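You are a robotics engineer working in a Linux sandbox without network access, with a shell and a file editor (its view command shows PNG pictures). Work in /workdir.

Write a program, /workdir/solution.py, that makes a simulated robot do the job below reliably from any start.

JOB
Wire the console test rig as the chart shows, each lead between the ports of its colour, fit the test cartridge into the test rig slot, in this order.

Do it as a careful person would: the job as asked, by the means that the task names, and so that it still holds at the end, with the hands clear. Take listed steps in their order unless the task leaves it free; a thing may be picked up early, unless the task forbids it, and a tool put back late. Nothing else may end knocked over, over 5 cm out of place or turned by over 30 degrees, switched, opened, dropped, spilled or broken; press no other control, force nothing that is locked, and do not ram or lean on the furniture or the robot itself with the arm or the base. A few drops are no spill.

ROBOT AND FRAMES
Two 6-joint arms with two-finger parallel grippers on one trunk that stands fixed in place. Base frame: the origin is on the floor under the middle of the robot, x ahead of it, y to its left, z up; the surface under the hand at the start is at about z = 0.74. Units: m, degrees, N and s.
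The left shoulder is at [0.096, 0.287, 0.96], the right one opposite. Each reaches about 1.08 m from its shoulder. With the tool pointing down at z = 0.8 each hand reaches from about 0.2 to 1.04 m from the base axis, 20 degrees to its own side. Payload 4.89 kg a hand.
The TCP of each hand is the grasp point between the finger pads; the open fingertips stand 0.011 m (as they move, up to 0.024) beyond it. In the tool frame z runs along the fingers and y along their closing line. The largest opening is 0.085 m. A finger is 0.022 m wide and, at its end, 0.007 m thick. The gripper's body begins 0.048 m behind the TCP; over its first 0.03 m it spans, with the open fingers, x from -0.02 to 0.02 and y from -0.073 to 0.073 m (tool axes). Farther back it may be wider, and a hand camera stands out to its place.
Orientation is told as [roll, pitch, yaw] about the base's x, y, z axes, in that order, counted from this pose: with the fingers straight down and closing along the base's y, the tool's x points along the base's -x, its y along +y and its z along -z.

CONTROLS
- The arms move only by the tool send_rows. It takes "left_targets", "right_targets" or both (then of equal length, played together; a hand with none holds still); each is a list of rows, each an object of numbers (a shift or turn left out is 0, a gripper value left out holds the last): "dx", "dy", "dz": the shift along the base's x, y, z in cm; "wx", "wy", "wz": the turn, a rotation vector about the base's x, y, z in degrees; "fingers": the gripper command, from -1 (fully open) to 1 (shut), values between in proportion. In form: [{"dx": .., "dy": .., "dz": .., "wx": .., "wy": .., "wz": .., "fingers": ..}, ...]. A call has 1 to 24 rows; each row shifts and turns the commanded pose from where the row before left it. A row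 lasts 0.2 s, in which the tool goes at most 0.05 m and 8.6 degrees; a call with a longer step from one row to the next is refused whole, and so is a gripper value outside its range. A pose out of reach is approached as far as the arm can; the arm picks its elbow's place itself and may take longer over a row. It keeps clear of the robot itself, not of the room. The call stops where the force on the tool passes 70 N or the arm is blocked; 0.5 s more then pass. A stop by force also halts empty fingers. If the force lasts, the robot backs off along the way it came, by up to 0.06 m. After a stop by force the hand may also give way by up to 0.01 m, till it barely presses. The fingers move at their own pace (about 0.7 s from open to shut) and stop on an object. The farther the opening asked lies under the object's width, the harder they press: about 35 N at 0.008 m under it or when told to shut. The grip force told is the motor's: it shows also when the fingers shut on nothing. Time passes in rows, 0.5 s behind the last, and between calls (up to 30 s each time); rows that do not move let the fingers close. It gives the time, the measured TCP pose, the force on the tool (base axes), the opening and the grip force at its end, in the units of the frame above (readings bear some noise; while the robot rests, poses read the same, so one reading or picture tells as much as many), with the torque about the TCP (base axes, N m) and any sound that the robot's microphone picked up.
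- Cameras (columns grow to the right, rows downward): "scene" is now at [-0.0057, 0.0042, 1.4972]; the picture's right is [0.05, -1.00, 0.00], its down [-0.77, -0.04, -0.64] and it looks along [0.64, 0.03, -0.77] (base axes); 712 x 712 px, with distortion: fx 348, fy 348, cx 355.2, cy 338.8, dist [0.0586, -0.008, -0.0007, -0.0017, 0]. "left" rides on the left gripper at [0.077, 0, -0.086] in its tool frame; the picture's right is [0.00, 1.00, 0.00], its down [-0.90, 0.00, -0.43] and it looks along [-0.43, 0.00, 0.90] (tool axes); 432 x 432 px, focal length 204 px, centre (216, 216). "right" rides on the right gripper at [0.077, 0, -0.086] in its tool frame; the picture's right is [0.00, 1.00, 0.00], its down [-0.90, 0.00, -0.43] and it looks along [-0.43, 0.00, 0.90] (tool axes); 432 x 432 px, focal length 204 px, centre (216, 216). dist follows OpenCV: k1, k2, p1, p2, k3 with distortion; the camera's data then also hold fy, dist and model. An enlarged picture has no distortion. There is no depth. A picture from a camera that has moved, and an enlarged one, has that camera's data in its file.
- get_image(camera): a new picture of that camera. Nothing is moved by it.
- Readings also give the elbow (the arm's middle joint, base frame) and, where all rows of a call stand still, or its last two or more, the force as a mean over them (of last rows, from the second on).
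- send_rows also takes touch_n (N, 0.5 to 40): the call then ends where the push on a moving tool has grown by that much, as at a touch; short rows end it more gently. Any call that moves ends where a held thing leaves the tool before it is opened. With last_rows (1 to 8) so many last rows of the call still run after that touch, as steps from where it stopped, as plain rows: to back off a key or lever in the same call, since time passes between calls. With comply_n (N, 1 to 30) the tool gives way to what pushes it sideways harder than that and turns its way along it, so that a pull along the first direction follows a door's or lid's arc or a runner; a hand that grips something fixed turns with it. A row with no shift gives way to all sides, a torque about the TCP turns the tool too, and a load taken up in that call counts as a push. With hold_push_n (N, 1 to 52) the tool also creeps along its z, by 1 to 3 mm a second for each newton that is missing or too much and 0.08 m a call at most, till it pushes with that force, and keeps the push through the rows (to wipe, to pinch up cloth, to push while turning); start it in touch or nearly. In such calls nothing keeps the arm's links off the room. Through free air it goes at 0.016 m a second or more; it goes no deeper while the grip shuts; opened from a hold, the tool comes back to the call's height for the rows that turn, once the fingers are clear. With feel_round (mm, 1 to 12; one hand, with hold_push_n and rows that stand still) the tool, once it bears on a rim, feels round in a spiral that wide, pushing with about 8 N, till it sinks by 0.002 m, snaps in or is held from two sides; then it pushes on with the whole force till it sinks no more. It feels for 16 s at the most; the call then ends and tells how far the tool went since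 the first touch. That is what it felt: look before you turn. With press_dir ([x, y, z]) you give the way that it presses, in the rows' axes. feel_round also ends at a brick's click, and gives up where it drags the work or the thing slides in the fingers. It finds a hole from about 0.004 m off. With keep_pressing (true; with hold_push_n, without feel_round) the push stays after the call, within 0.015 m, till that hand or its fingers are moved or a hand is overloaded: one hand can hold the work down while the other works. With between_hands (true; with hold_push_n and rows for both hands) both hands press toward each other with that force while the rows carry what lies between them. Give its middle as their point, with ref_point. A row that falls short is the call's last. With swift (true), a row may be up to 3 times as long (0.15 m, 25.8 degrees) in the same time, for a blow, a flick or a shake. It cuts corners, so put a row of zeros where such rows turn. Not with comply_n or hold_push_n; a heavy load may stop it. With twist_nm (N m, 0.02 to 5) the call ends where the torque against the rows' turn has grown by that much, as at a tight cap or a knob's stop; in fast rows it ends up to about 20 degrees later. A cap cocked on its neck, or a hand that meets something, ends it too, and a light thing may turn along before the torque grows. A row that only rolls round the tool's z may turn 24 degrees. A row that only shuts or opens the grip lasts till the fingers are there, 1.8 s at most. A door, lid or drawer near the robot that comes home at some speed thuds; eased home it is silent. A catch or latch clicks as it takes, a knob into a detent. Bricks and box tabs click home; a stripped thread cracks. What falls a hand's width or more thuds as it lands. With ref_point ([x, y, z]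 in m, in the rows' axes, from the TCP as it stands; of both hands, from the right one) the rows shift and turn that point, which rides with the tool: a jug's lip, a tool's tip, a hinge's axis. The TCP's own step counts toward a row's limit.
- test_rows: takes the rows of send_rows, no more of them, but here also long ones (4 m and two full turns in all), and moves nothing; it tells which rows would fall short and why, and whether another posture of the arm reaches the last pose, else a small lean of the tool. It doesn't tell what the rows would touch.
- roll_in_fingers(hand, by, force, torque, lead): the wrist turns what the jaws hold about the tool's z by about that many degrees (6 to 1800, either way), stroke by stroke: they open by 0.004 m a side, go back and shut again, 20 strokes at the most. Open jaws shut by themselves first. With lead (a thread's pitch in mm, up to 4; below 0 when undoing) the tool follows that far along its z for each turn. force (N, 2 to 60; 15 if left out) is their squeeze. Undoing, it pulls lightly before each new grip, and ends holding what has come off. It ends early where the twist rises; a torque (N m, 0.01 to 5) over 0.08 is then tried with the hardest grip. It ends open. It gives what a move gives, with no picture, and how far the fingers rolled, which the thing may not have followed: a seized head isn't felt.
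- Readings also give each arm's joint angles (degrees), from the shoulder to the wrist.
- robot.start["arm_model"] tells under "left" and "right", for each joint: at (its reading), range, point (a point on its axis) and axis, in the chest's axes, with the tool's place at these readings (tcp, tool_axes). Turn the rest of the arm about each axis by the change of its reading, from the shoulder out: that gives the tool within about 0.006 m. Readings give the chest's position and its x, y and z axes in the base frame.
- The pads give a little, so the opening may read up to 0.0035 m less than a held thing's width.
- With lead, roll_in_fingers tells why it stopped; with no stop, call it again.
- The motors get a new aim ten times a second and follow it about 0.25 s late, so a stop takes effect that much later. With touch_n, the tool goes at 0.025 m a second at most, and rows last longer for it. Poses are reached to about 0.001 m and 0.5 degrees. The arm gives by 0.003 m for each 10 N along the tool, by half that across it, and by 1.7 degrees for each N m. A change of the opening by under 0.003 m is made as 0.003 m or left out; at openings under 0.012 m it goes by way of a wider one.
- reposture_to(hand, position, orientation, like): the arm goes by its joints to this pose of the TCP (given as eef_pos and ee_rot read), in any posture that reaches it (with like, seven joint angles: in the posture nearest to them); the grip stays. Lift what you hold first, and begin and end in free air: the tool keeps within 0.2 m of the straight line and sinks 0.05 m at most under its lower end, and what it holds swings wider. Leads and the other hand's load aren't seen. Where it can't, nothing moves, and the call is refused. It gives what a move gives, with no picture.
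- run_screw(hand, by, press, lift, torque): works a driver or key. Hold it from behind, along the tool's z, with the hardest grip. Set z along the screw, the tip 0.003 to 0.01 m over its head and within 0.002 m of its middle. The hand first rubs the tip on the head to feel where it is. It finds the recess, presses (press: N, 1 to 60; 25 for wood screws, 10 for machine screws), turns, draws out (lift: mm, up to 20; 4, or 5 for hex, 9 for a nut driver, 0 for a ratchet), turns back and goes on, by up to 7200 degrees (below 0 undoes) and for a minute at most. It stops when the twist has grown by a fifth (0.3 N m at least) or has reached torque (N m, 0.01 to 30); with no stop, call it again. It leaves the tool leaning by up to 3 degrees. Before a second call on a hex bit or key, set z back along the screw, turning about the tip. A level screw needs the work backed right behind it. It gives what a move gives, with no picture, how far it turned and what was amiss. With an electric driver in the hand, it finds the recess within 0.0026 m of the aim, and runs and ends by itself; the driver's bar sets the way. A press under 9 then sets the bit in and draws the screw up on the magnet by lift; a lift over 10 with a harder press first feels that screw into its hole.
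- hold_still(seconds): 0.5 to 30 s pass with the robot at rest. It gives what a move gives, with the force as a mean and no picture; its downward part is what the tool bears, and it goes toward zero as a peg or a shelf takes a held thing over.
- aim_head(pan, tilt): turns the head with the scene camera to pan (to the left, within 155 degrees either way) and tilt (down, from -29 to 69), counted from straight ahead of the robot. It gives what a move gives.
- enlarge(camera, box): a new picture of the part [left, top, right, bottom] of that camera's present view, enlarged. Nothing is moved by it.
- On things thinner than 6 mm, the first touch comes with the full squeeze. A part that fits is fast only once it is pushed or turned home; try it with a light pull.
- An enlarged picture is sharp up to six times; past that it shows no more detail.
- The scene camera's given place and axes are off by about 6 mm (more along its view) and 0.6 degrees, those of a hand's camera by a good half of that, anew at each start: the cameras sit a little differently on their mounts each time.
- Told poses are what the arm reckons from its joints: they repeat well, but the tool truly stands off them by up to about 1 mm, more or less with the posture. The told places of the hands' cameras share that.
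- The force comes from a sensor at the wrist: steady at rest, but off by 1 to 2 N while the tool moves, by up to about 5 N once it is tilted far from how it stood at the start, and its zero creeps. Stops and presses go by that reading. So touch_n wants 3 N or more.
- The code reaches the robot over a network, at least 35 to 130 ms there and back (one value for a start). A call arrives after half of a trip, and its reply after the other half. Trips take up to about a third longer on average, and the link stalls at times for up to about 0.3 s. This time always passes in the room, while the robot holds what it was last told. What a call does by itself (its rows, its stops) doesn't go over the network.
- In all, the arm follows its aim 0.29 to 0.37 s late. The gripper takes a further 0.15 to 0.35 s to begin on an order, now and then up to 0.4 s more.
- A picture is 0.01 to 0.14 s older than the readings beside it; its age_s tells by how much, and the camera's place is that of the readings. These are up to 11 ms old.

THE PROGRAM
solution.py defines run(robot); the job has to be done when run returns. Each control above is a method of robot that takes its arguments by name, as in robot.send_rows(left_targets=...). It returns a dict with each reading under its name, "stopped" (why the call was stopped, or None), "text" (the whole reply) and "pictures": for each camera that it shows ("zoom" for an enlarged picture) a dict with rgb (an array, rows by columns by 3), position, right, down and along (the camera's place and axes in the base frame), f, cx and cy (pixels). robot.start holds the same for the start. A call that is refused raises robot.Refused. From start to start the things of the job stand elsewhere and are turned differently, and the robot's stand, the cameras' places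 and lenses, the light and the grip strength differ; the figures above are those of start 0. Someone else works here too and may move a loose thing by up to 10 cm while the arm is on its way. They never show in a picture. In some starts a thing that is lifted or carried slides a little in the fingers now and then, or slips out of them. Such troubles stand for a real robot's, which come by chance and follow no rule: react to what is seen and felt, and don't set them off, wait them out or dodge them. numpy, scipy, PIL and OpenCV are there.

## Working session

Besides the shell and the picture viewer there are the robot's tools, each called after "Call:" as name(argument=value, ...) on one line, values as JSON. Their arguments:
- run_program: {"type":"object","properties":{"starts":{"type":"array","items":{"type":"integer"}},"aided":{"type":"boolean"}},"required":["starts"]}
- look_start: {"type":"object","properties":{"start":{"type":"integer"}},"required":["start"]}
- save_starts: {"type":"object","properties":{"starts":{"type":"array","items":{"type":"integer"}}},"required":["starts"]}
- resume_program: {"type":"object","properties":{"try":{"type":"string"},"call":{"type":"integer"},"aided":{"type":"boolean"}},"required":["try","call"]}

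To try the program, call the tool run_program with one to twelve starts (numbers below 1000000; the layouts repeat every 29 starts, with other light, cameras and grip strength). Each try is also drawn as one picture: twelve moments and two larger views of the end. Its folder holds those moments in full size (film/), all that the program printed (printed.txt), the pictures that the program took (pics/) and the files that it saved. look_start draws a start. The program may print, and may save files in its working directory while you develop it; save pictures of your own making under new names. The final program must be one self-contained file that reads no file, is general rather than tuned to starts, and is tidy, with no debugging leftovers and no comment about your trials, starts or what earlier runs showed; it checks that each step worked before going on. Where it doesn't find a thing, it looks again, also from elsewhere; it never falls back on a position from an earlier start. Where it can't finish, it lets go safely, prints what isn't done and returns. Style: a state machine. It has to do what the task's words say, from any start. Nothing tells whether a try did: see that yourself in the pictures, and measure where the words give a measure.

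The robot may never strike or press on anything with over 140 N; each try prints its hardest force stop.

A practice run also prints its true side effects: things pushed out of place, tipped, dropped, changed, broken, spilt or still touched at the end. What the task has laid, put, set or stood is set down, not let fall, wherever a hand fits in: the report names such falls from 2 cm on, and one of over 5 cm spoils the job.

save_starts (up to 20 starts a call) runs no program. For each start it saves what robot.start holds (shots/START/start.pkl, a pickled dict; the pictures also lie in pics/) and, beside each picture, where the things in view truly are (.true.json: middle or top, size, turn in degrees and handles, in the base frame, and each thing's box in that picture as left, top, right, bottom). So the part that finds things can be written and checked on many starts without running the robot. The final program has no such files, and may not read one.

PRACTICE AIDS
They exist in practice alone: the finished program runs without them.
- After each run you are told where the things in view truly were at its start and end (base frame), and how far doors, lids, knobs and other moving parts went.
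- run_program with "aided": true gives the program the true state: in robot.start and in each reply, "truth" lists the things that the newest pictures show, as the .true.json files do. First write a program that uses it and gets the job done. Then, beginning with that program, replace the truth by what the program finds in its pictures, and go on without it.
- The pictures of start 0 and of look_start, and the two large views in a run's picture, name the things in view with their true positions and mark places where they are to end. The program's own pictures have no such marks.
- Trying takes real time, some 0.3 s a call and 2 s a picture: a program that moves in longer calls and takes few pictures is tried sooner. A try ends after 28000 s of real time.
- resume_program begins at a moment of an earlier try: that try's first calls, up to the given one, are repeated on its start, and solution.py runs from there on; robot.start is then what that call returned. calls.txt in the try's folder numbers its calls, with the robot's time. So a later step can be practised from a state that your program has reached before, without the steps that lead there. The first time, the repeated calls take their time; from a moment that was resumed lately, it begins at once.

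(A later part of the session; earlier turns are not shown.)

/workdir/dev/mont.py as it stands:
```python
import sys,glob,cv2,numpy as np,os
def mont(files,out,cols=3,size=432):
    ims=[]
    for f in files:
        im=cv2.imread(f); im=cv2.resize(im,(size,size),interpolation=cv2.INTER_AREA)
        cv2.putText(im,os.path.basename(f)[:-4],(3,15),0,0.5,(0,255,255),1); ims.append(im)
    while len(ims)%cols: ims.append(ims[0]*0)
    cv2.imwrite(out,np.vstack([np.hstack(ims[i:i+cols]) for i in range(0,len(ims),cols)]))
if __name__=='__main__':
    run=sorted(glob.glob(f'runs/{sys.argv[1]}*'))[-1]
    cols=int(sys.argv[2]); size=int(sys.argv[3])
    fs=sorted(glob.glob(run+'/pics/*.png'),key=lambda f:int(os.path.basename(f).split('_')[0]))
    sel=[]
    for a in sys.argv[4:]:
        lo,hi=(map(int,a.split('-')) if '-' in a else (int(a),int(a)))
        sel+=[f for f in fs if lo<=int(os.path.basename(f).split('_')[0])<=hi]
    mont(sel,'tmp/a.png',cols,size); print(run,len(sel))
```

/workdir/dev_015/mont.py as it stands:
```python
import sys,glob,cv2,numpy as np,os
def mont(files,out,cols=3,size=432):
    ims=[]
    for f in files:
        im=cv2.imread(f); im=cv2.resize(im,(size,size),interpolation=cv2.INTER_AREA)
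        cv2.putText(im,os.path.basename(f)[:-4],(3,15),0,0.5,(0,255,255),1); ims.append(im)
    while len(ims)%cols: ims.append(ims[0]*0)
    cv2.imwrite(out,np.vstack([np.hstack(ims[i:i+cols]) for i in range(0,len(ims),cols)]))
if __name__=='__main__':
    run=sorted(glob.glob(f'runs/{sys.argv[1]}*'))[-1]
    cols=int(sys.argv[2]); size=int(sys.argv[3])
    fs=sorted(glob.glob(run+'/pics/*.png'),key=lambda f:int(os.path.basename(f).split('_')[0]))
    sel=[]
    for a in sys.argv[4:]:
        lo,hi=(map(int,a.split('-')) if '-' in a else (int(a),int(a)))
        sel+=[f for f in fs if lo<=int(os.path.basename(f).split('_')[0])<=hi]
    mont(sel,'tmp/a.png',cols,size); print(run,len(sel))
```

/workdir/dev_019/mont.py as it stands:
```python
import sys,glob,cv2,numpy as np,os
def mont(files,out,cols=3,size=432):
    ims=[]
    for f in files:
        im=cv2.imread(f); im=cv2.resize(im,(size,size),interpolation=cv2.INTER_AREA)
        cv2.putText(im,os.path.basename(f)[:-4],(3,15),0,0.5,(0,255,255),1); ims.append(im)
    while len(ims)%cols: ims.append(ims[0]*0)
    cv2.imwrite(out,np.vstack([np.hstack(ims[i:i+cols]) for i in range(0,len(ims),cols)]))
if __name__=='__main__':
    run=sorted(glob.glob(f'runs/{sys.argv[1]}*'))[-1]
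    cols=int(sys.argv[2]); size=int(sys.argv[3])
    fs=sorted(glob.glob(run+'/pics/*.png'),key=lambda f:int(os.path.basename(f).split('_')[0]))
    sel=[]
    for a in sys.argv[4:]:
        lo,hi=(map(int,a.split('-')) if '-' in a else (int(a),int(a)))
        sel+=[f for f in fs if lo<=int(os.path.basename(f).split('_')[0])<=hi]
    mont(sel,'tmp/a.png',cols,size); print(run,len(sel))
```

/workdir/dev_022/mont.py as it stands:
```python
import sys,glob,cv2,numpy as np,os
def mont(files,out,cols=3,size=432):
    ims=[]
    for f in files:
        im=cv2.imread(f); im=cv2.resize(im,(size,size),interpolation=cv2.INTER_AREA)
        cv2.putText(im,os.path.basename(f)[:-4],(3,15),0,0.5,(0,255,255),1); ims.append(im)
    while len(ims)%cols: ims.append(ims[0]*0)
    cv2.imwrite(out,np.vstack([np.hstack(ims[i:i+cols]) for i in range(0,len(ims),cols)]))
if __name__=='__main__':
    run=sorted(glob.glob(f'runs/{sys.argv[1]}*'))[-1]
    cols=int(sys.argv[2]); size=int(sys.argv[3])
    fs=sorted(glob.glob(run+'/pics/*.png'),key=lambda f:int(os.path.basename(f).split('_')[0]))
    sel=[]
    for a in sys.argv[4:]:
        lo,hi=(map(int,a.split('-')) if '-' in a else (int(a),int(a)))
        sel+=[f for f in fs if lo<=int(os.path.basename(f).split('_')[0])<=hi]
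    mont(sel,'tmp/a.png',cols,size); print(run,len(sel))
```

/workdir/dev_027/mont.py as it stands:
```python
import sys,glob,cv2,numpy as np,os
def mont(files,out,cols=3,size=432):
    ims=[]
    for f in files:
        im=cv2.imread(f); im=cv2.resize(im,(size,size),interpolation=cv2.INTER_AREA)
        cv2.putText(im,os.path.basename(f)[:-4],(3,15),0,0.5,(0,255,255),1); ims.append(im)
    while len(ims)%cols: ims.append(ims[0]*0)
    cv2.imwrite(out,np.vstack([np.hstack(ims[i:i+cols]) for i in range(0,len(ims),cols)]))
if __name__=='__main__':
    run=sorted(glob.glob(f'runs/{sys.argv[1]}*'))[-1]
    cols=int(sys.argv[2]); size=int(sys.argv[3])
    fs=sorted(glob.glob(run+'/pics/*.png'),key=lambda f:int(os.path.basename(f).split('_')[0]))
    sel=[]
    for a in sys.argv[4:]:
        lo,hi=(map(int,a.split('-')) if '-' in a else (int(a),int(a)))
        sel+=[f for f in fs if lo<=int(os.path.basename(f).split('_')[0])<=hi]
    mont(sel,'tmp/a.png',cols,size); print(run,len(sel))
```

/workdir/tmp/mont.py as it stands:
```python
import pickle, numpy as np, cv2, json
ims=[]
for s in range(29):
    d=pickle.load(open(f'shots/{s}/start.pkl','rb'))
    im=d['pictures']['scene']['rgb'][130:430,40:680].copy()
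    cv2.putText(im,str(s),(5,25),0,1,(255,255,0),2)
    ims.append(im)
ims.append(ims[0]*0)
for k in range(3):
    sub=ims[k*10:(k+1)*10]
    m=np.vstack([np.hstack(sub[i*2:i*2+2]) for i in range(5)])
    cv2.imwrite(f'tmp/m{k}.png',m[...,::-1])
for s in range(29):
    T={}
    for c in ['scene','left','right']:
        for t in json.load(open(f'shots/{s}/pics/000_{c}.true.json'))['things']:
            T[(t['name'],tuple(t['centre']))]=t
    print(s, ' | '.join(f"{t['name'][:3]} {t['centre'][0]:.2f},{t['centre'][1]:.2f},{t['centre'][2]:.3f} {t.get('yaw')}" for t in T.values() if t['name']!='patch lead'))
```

View /workdir/tmp/b.png

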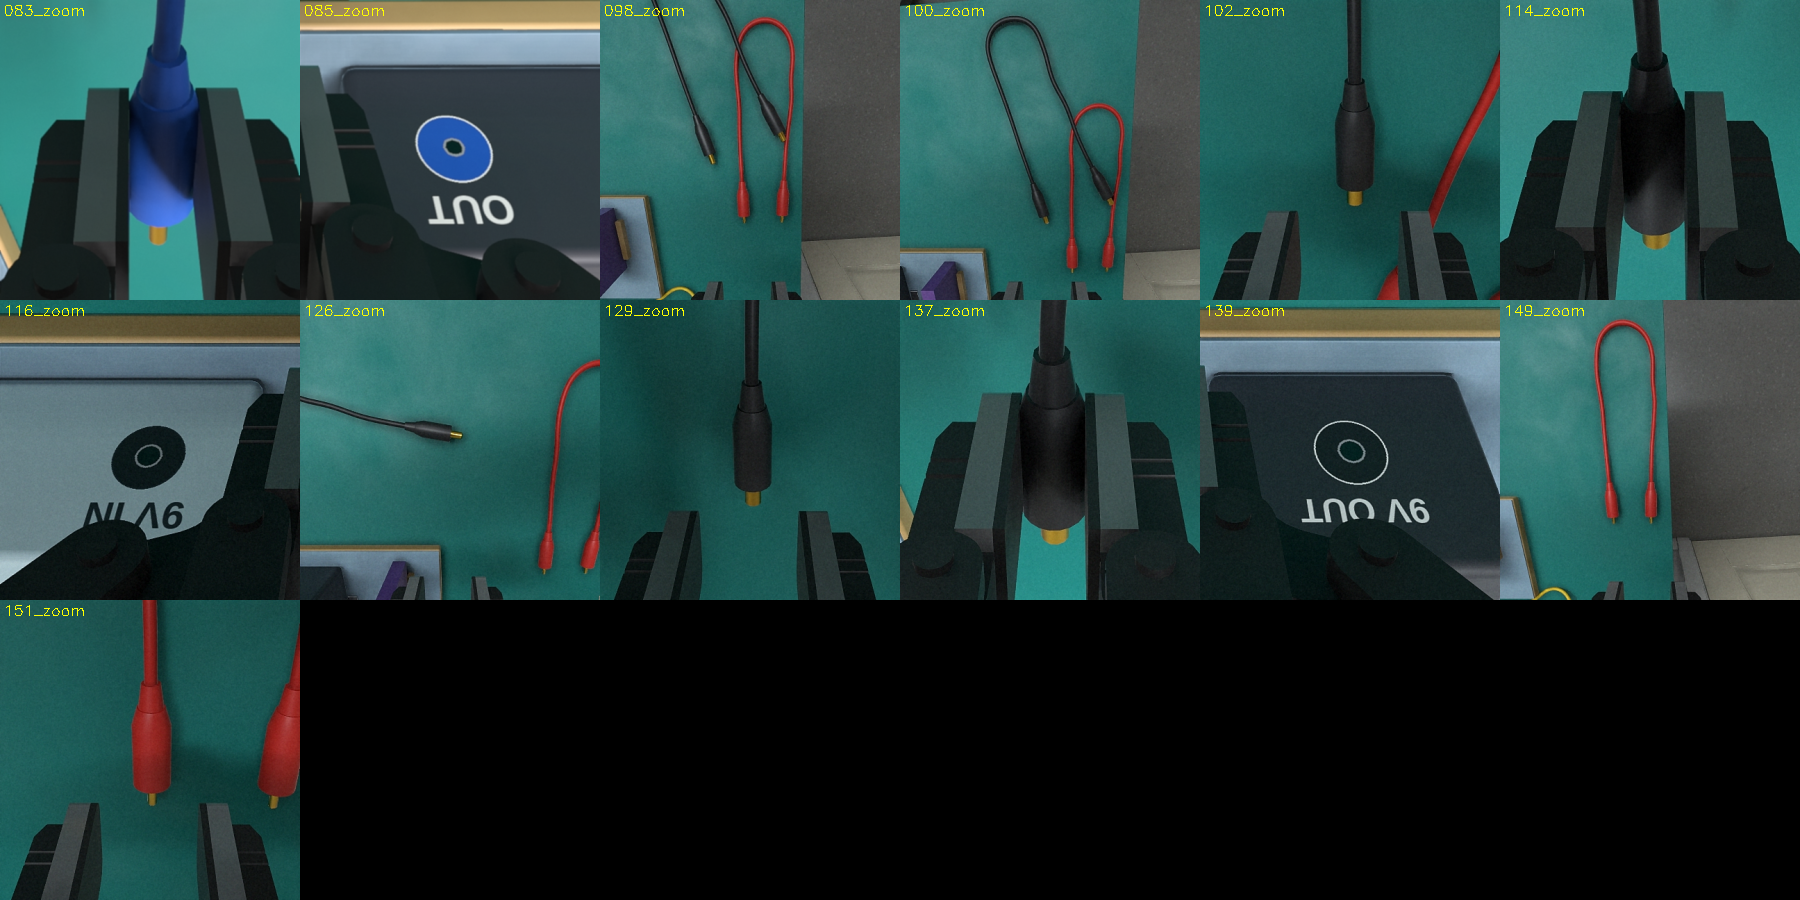

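View /workdir/tmp/a.png

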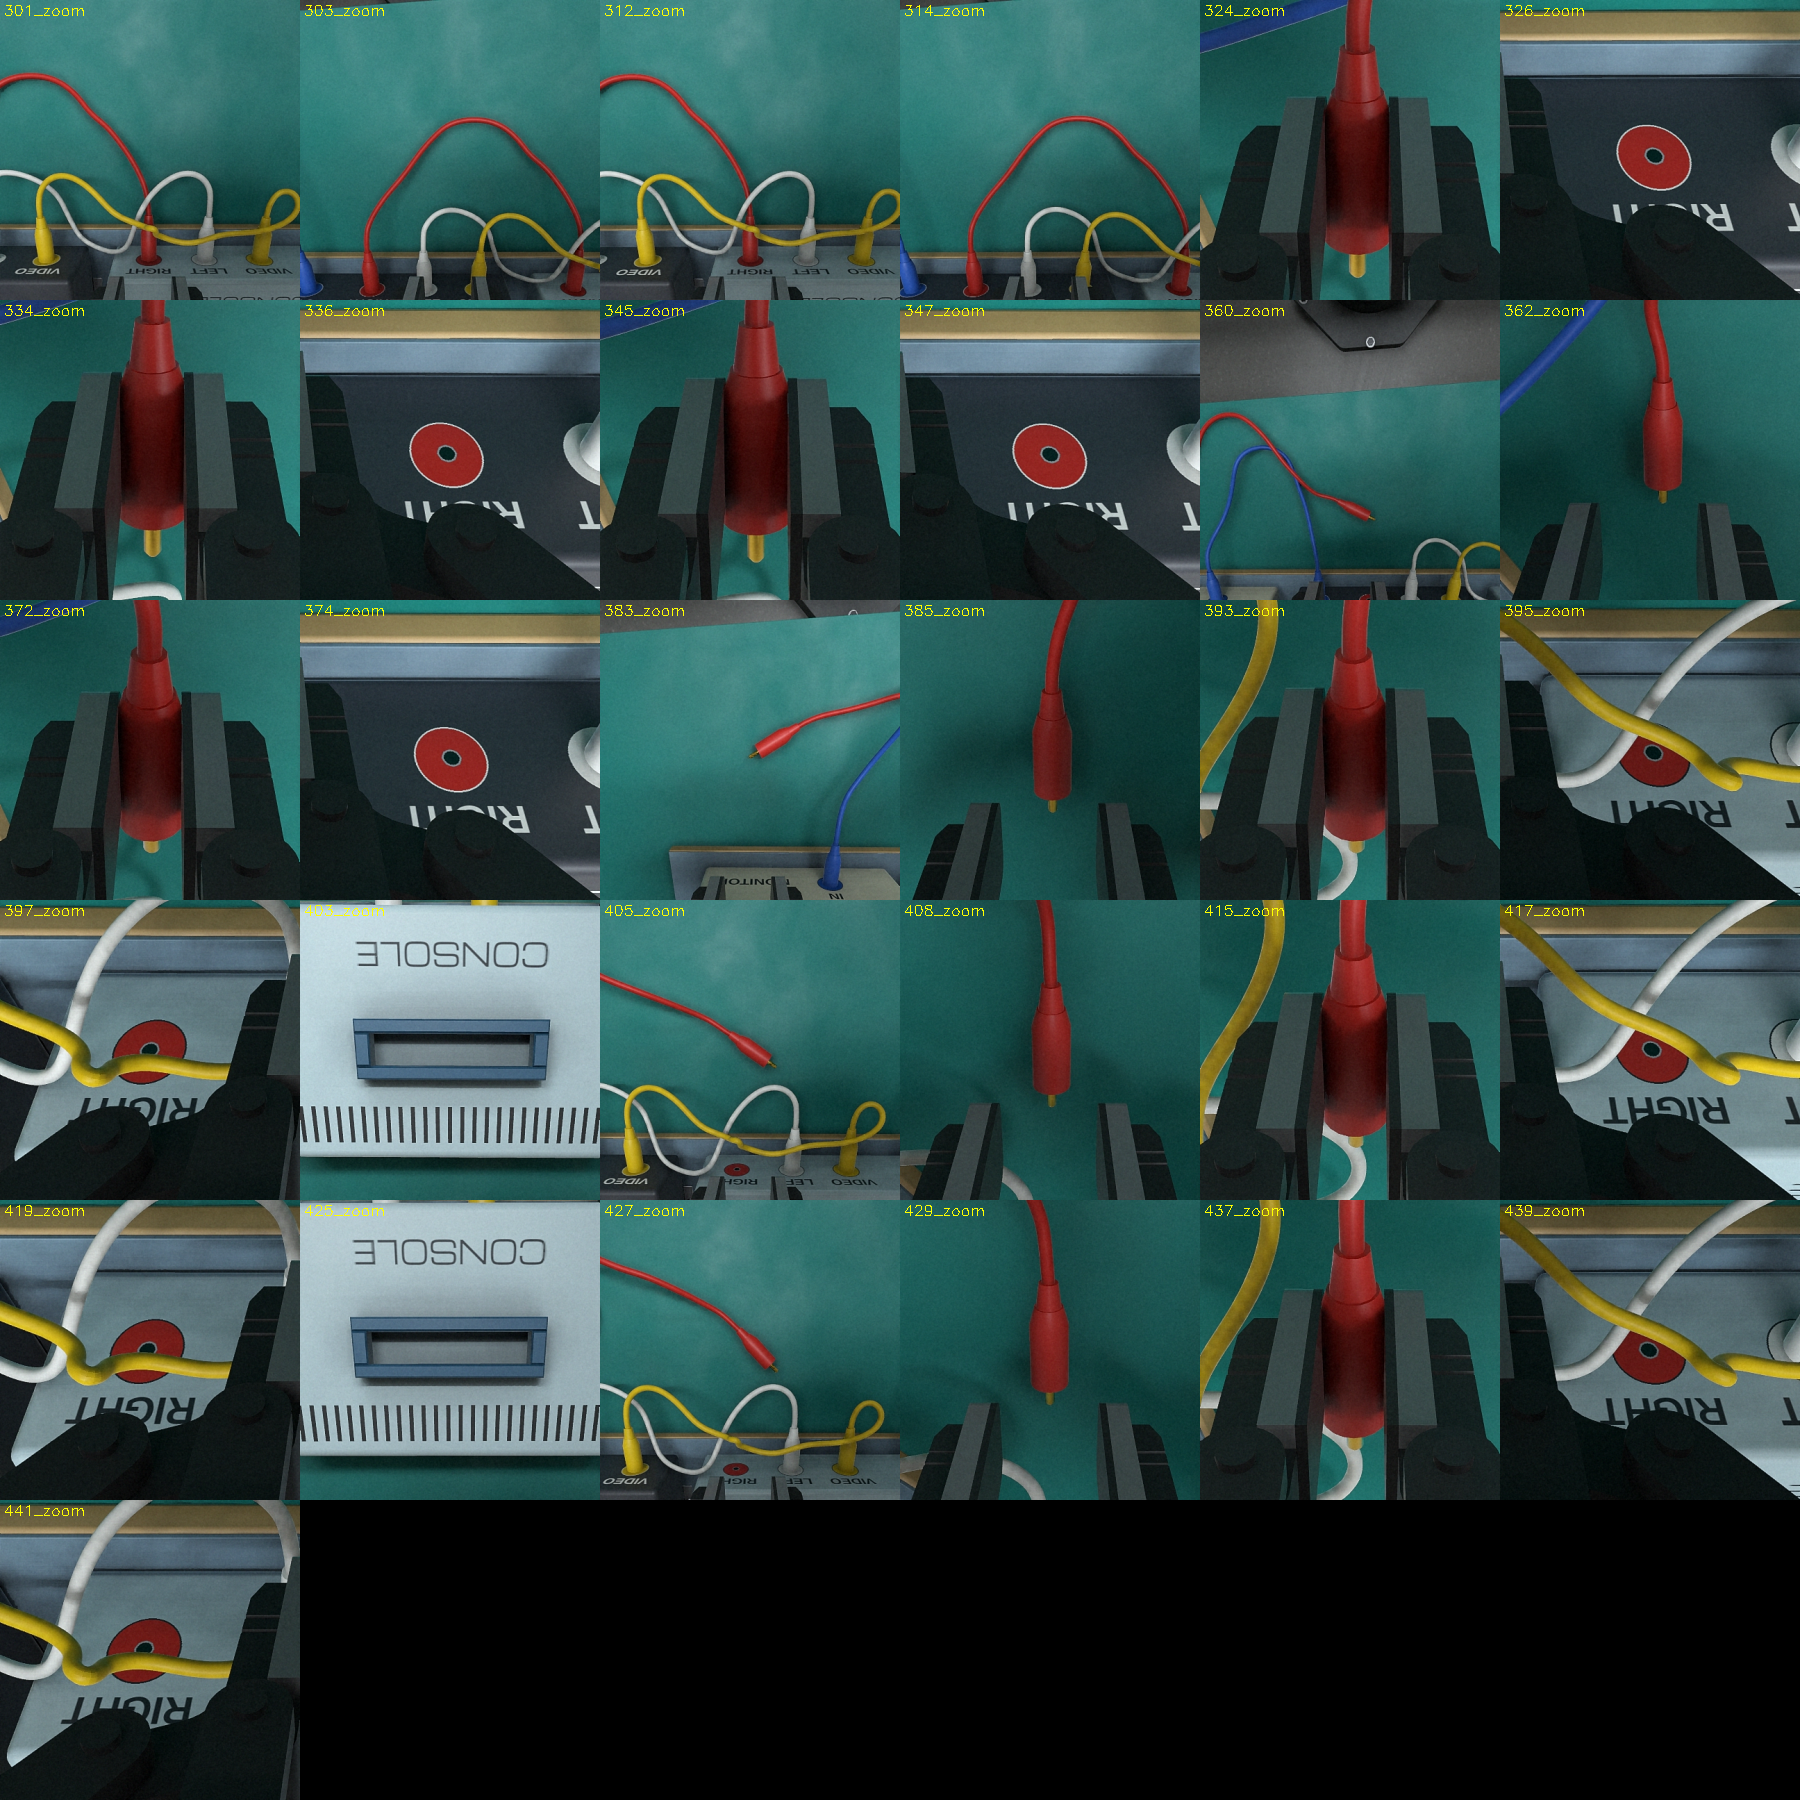

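```bash
cd /workdir && python3 dev/mont.py 029_start475 3 600 281-301 447-449; sed -n '/^def gap_at_port/,/^def [a-z_]*(/p' dev/p*.py; sed -n '/^def find_port/,/^def [a-z_]*(/p' dev/p*.py; grep -n "^def \|^class " dev/p[1-5]*.py; sed -n 262,300p runs/029_start475/calls.txt | tr '\n' ';'
```

```text
runs/029_start475 7
def gap_at_port(y, colour, view):
    """How far a port's plug stands out, told by its tapering tail in a view from above. Infinite if it's gone."""
    behind, gaps = np.arange(0.016, 0.050, 0.0005), np.arange(-0.005, 0.015, 0.0005)
    radii = half_widths(Plug(port_at(y), 0.0), colour, view, -behind, 0.008)
    if radii.mean() < CORD_RADIUS:
        return np.inf
    misses = radii - np.interp(behind - gaps[:, None], *PLUG_PROFILE, right=CORD_RADIUS)
    return gaps[abs(misses - np.median(misses, axis=1, keepdims=True)).sum(axis=1).argmin()]


class Plan:
    """A view of the bench round a place, redrawn from above with one cell to the millimetre."""

    def __init__(self, view, place, half=200):
        steps = np.arange(-half, half + 1) * 0.001
        self.view = view
        self.places = point(place[0], place[1], LYING_Z) + steps[:, None, None] * X + steps[None, :, None] * Y
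        self.seen = view.sample((~view.covered_by(RIG)).astype(np.float32), self.places) > 0.99
        self.colours = {name: view.sample(image, self.places) * self.seen
                        for name, image in view.colours.items()}
        other = (self.colours["bench"] < 0.5).astype(np.uint8)
        wide = cv2.morphologyEx(other, cv2.MORPH_OPEN, disc(31))
        self.clutter = (cv2.morphologyEx(other, cv2.MORPH_OPEN, disc(3)) > wide) & self.seen

    def likeness(self, colour, cells, yaw):
        """How well a plug matches that has the middle of its thick part at each cell."""
        ahead, left = np.mgrid[-42:24:2, -10:11:2].reshape(2, -1) * 0.001
        beyond = abs(left) - np.interp(-ahead, *PLUG_PROFILE)
        alongside = (ahead < 0) & (ahead > -PLUG_LENGTH)
        tip = PIN_LENGTH[colour]
        parts = ((colour, 1.0, alongside & (beyond < -0.0005)),
                 (colour, -0.6, alongside & (beyond > 0.0015) & (beyond < 0.005)),
                 (colour, -0.4, (ahead > 0.003) & (ahead < 0.007) & (abs(left) > 0.003) & (beyond < 0.001)),
                 (colour, -0.2, (ahead > tip + 0.003) & (beyond < -0.001)),
                 ("yellow", 0.2, (ahead > 0.003) & (ahead < tip) & (left == 0)))
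        offsets = np.column_stack([ahead + 0.01, left]) @ turn(yaw)[:2, :2].T * 1000
        score = 0.0
        for name, weight, part in parts:
            at = np.clip(cells[:, None] + offsets[part].round().astype(int), 0, len(self.places) - 1)
            score += weight * self.colours[name][at[..., 0], at[..., 1]].mean(axis=1)
        return score

    def plugs(self, colour, least_likeness=0.75):
        """The plugs of a colour that lie on the bench, the clearest first."""
        cells = np.argwhere(cv2.erode(self.pieces(colour), disc(7)))
        if not len(cells):
            return []
        yaws = np.arange(-180.0, 180.0, 6.0)
        scores = np.array([self.likeness(colour, cells, yaw) for yaw in yaws])
        plugs = []
        while scores.max() > least_likeness and len(plugs) < 3:
            best_yaw, best_cell = np.unravel_index(scores.argmax(), scores.shape)
            guess = Plug(self.places[tuple(cells[best_cell])], yaws[best_yaw], 0.0, scores.max()).moved(ahead=0.01)
            plug, rim, sides = fit_plug(guess, colour, self.view, (0.003, 0.002, 6.0))
            LOG('cand', colour, scores.max(), rim, sides, plug)
            plug.score = (guess.score + sides + min(2 * rim, 1.0)) / 3
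            plugs.append(plug)
            ahead, left, _ = ((self.places[tuple(cells.T)] - guess.front) @ turn(guess.yaw)).T
            scores[:, (abs(ahead + 0.012) < 0.025) & (abs(left) < 0.008)] = 0
        return sorted(plugs, key=lambda plug: -plug.score)

    def pieces(self, colour):
        """The cells of a colour's lead, without the fringes of other things."""
        mask = ((self.colours[colour] > 0.5) & self.clutter).astype(np.uint8)
        return cv2.morphologyEx(mask, cv2.MORPH_OPEN, disc(3))

    def cord(self, colour):
        """The cells of a colour's lead, without its plugs."""
        pieces = self.pieces(colour)
        return pieces > cv2.dilate(cv2.erode(pieces, disc(9)), disc(17))

    def stretches(self, colour):
        """Straight bits of a lead's cord with room for the fingers, each given as a plug that is gripped there."""
        cord = self.places[self.cord(colour) & (cv2.blur(self.colours["bench"], (41, 41)) > 0.65)]
        for place in cord[::25]:
            near = cord[np.linalg.norm(cord - place, axis=1) < 0.011]
            middle = near.mean(axis=0)
            _, spread, ways = np.linalg.svd((near - middle) / np.sqrt(len(near)), full_matrices=False)
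            if len(near) > 50 and spread[0] > 0.0055 and spread[1] < 0.002:
                for x, y, _ in (ways[0], -ways[0]):
                    stretch = Plug(middle, np.degrees(np.arctan2(y, x))).moved(ahead=GRIP_BEHIND)
                    if self.footing(stretch, colour) == (0.0, WIDE_OPENING):
                        yield stretch

    def way_on(self, colour):
        """Where a lead's cord runs out of the view, or None."""
        cord = self.places[tuple(largest_patch(self.pieces(colour)).T[::-1])]
        distances = np.linalg.norm(cord - self.places.mean(axis=(0, 1)), axis=1)
        return cord[distances.argmax()] if len(cord) > 150 and distances.max() > 0.1 else None

    def lead_across(self, colour):
        """The colour of a lead whose cord lies across this one and cuts it in two, or None."""
        count, labels, stats, _ = cv2.connectedComponentsWithStats(self.pieces(colour))
        near_pieces = np.zeros(labels.shape, np.uint8)
        for piece in range(1, count):
            if stats[piece, cv2.CC_STAT_AREA] > 100:
                near_pieces += cv2.dilate((labels == piece).astype(np.uint8), disc(15))
        amounts = {other: self.cord(other)[near_pieces > 1].sum() for other in PORTS if other != colour}
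        other = max(amounts, key=amounts.get)
        return other if amounts[other] > 8 else None

    def footing(self, plug, colour):
        """Where the fingers can stand on the bare bench, astride a plug or its cord and no other lead.

        Gives how far that is behind the place of the grip and their opening, or None.
        """
        ahead, left, _ = ((self.places[self.clutter] - plug.at(-GRIP_BEHIND)) @ turn(plug.yaw)).T
        foreign = sum(self.pieces(other) for other in PORTS if other != colour)[self.clutter] > 0
        for back in np.arange(0.0, 0.06, 0.008):
            radius = np.interp(GRIP_BEHIND + back - FINGER_WIDTH / 2, *PLUG_PROFILE)
            for opening in (WIDE_OPENING, 0.020, NARROW_OPENING, 0.013):
                inner = np.where(foreign, radius + 0.001, opening / 2 - 0.001)
                in_the_way = ((abs(left) > inner) & (abs(left) < opening / 2 + FINGER_THICKNESS + 0.001)
                              & (abs(ahead + back) < FINGER_WIDTH / 2 + 0.001))
                if opening > 2 * radius + 0.004 and in_the_way.sum() < 5:
                    return back, opening
        return None



# ------------------------------------------------------------------ finding the cartridge

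CARTRIDGE_CORNERS = box_points((-CARTRIDGE_SIZE / 2, CARTRIDGE_SIZE / 2))
# Parts of the labelled face, in the cartridge's axes: the label, and the purple above and below it.
LABEL = ((-0.006, -0.024, 0.003), (-0.006, 0.024, 0.021))
ABOVE_LABEL = ((-0.006, -0.024, 0.027), (-0.006, 0.024, 0.028))
BELOW_LABEL = ((-0.006, -0.024, -0.012), (-0.006, 0.024, -0.004))


@dataclass
class Cartridge:
    """The cartridge's pose. Fitted in the slot, it has the axes of the rig."""
    middle: np.ndarray
    axes: np.ndarray
    label_seen: bool = False       # if not, it may be half turned about any of its axes

    def places(self, own_places):
        return self.middle + own_places @ self.axes.T

    def shows_in(self, view):
        inside = self.places(0.7 * box_points((-CARTRIDGE_SIZE / 2, CARTRIDGE_SIZE / 2), 7))
        return view.sample(view.colours["purple"], inside[None]).mean() > 0.3

    def label_contrast(self, view):
        """How clearly a view shows the label where it should be, up to 1."""
        if unit(self.middle - view.position) @ self.axes[:, 0] < 0.2:
            return 0.0
        label, *round_it = (view.sample(view.colours["purple"], self.places(box_points(part, 12))[None]).mean()
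                            for part in (LABEL, ABOVE_LABEL, BELOW_LABEL))
        return min(round_it) - label

    def turned_by_label(self, views):
        """The cartridge with its axes set by the label, if one of the views shows that."""
        turns = [Cartridge(self.middle, self.axes * (a, b, a * b), True) for a, b in product((1, -1), repeat=2)]
        contrasts = [max(map(cartridge.label_contrast, views)) for cartridge in turns]
        return turns[np.argmax(contrasts)] if max(contrasts) > 0.35 else self


def cartridge_pixels(view):
def find_port(view, y):
    """The pixel at the middle of a port, found by its point symmetry, or None."""
    step, half = 0.00025, 90
    across, up = np.meshgrid(*[np.arange(-half, half + 1) * step] * 2)
    grid = port_at(y) + across[..., None] * Y + up[..., None] * Z
    if not view.shows(port_at(y) + 0.014 * np.array([Y, -Y, Z, -Z])).all():
        return None
    patch = cv2.GaussianBlur(view.sample(view.rgb, grid).astype(np.float32), (0, 0), 1.5)
    disc = np.hypot(*np.mgrid[-48:49, -48:49]) <= 48

    def asymmetry(shift):
        part = cv2.getRectSubPix(patch, disc.shape, (half + shift[0], half + shift[1]))
        spread = part[disc].var(axis=0).sum() + 1.0
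        return ((part - part[::-1, ::-1])[disc] ** 2).sum(axis=1).mean() / (2 * spread)

    start = np.array(min(((i, j) for i in range(-32, 33, 4) for j in range(-32, 33, 4)), key=asymmetry), float)
    found = minimize(asymmetry, start, method="Nelder-Mead",
                     options={"xatol": 0.05, "initial_simplex": start + [[0, 0], [2, 0], [0, 2]]})
    if found.fun > 0.12:
        return None
    return view.project(port_at(y) + step * (found.x[0] * Y + found.x[1] * Z))


def adjust(frame, sightings):
dev/p1_head.py:86:def turn(yaw=0.0, pitch=0.0):
dev/p1_head.py:91:def tool_axes(yaw, pitch):
dev/p1_head.py:96:def wrap(angle):
dev/p1_head.py:100:def unit(vector):
dev/p1_head.py:104:def point(x, y, z):
dev/p1_head.py:108:def port_at(y):
dev/p1_head.py:112:def open_place(place):
dev/p1_head.py:120:def box_points(box, count=2):
dev/p1_head.py:125:class Frame:
dev/p1_head.py:142:class View:
dev/p2_colour.py:4:def ramp(values, zero, one):
dev/p2_colour.py:8:def colour_maps(rgb):
dev/p2_colour.py:34:def disc(diameter):
dev/p2_colour.py:38:def largest_patch(mask):
dev/p3_rig.py:3:def find_rig(view):
dev/p3_rig.py:33:def find_port(view, y):
dev/p3_rig.py:56:def adjust(frame, sightings):
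dev/p3_rig.py:79:def find_slot(view):
dev/p4_plug.py:8:class Plug:
dev/p4_plug.py:53:def find_edges(view, colour, places, outward, reach):
dev/p4_plug.py:68:def fit_plug(guess, colour, view, leeway, reaches=(0.003, 0.002, 0.0015)):
dev/p4_plug.py:98:def half_widths(plug, colour, view, ahead, most):
dev/p4_plug.py:105:def fit_ends(guess, colour, view, resting=False):
dev/p4_plug.py:130:def is_borne_out(plug, colour, view, least_sides=0.4):
dev/p4_plug.py:136:def gap_at_port(y, colour, view):
dev/p4_plug.py:146:class Plan:
dev/p4_z_cartridge.py:13:class Cartridge:
dev/p4_z_cartridge.py:41:def cartridge_pixels(view):
dev/p4_z_cartridge.py:47:def fit_cartridge(views):
dev/p5_hand.py:4:def fingertip(opening):
dev/p5_hand.py:10:def tool_places(opening):
dev/p5_hand.py:19:class Pose:
dev/p5_hand.py:48:def pose_with(tool_place, place, yaw, pitch):
dev/p5_hand.py:53:class Hand:
dev/p5_z_grasp.py:5:class Hold:
dev/p5_z_grasp.py:29:class Grasp:
dev/p5_z_grasp.py:45:def ways_to_turn(cartridge):
dev/p5_z_grasp.py:71:def grasps(cartridge, hand):
262 468.4 s send_rows;263 468.5 s enlarge;264 472.6 s send_rows;265 472.7 s get_image;266 472.9 s enlarge;267 473.2 s get_image;268 473.4 s enlarge;269 473.7 s get_image;270 473.8 s enlarge;271 477.7 s send_rows;272 477.8 s enlarge;273 480.1 s send_rows;274 480.2 s enlarge;275 482.4 s send_rows;276 484.4 s send_rows;277 486.0 s send_rows;278 488.4 s send_rows;279 492.2 s send_rows;280 495.6 s send_rows;281 499.8 s send_rows;282 502.8 s send_rows;283 502.9 s enlarge;284 505.9 s send_rows;285 506.1 s enlarge;286 508.4 s send_rows;287 509.4 s send_rows;288 510.6 s send_rows;289 513.5 s send_rows;290 515.1 s send_rows;291 516.3 s send_rows;292 519.2 s send_rows;293 519.4 s enlarge;294 522.4 s send_rows;295 522.5 s enlarge;296 524.9 s send_rows;297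 525.9 s send_rows;298 527.1 s send_rows;299 540.5 s send_rows;300 542.1 s send_rows;
```

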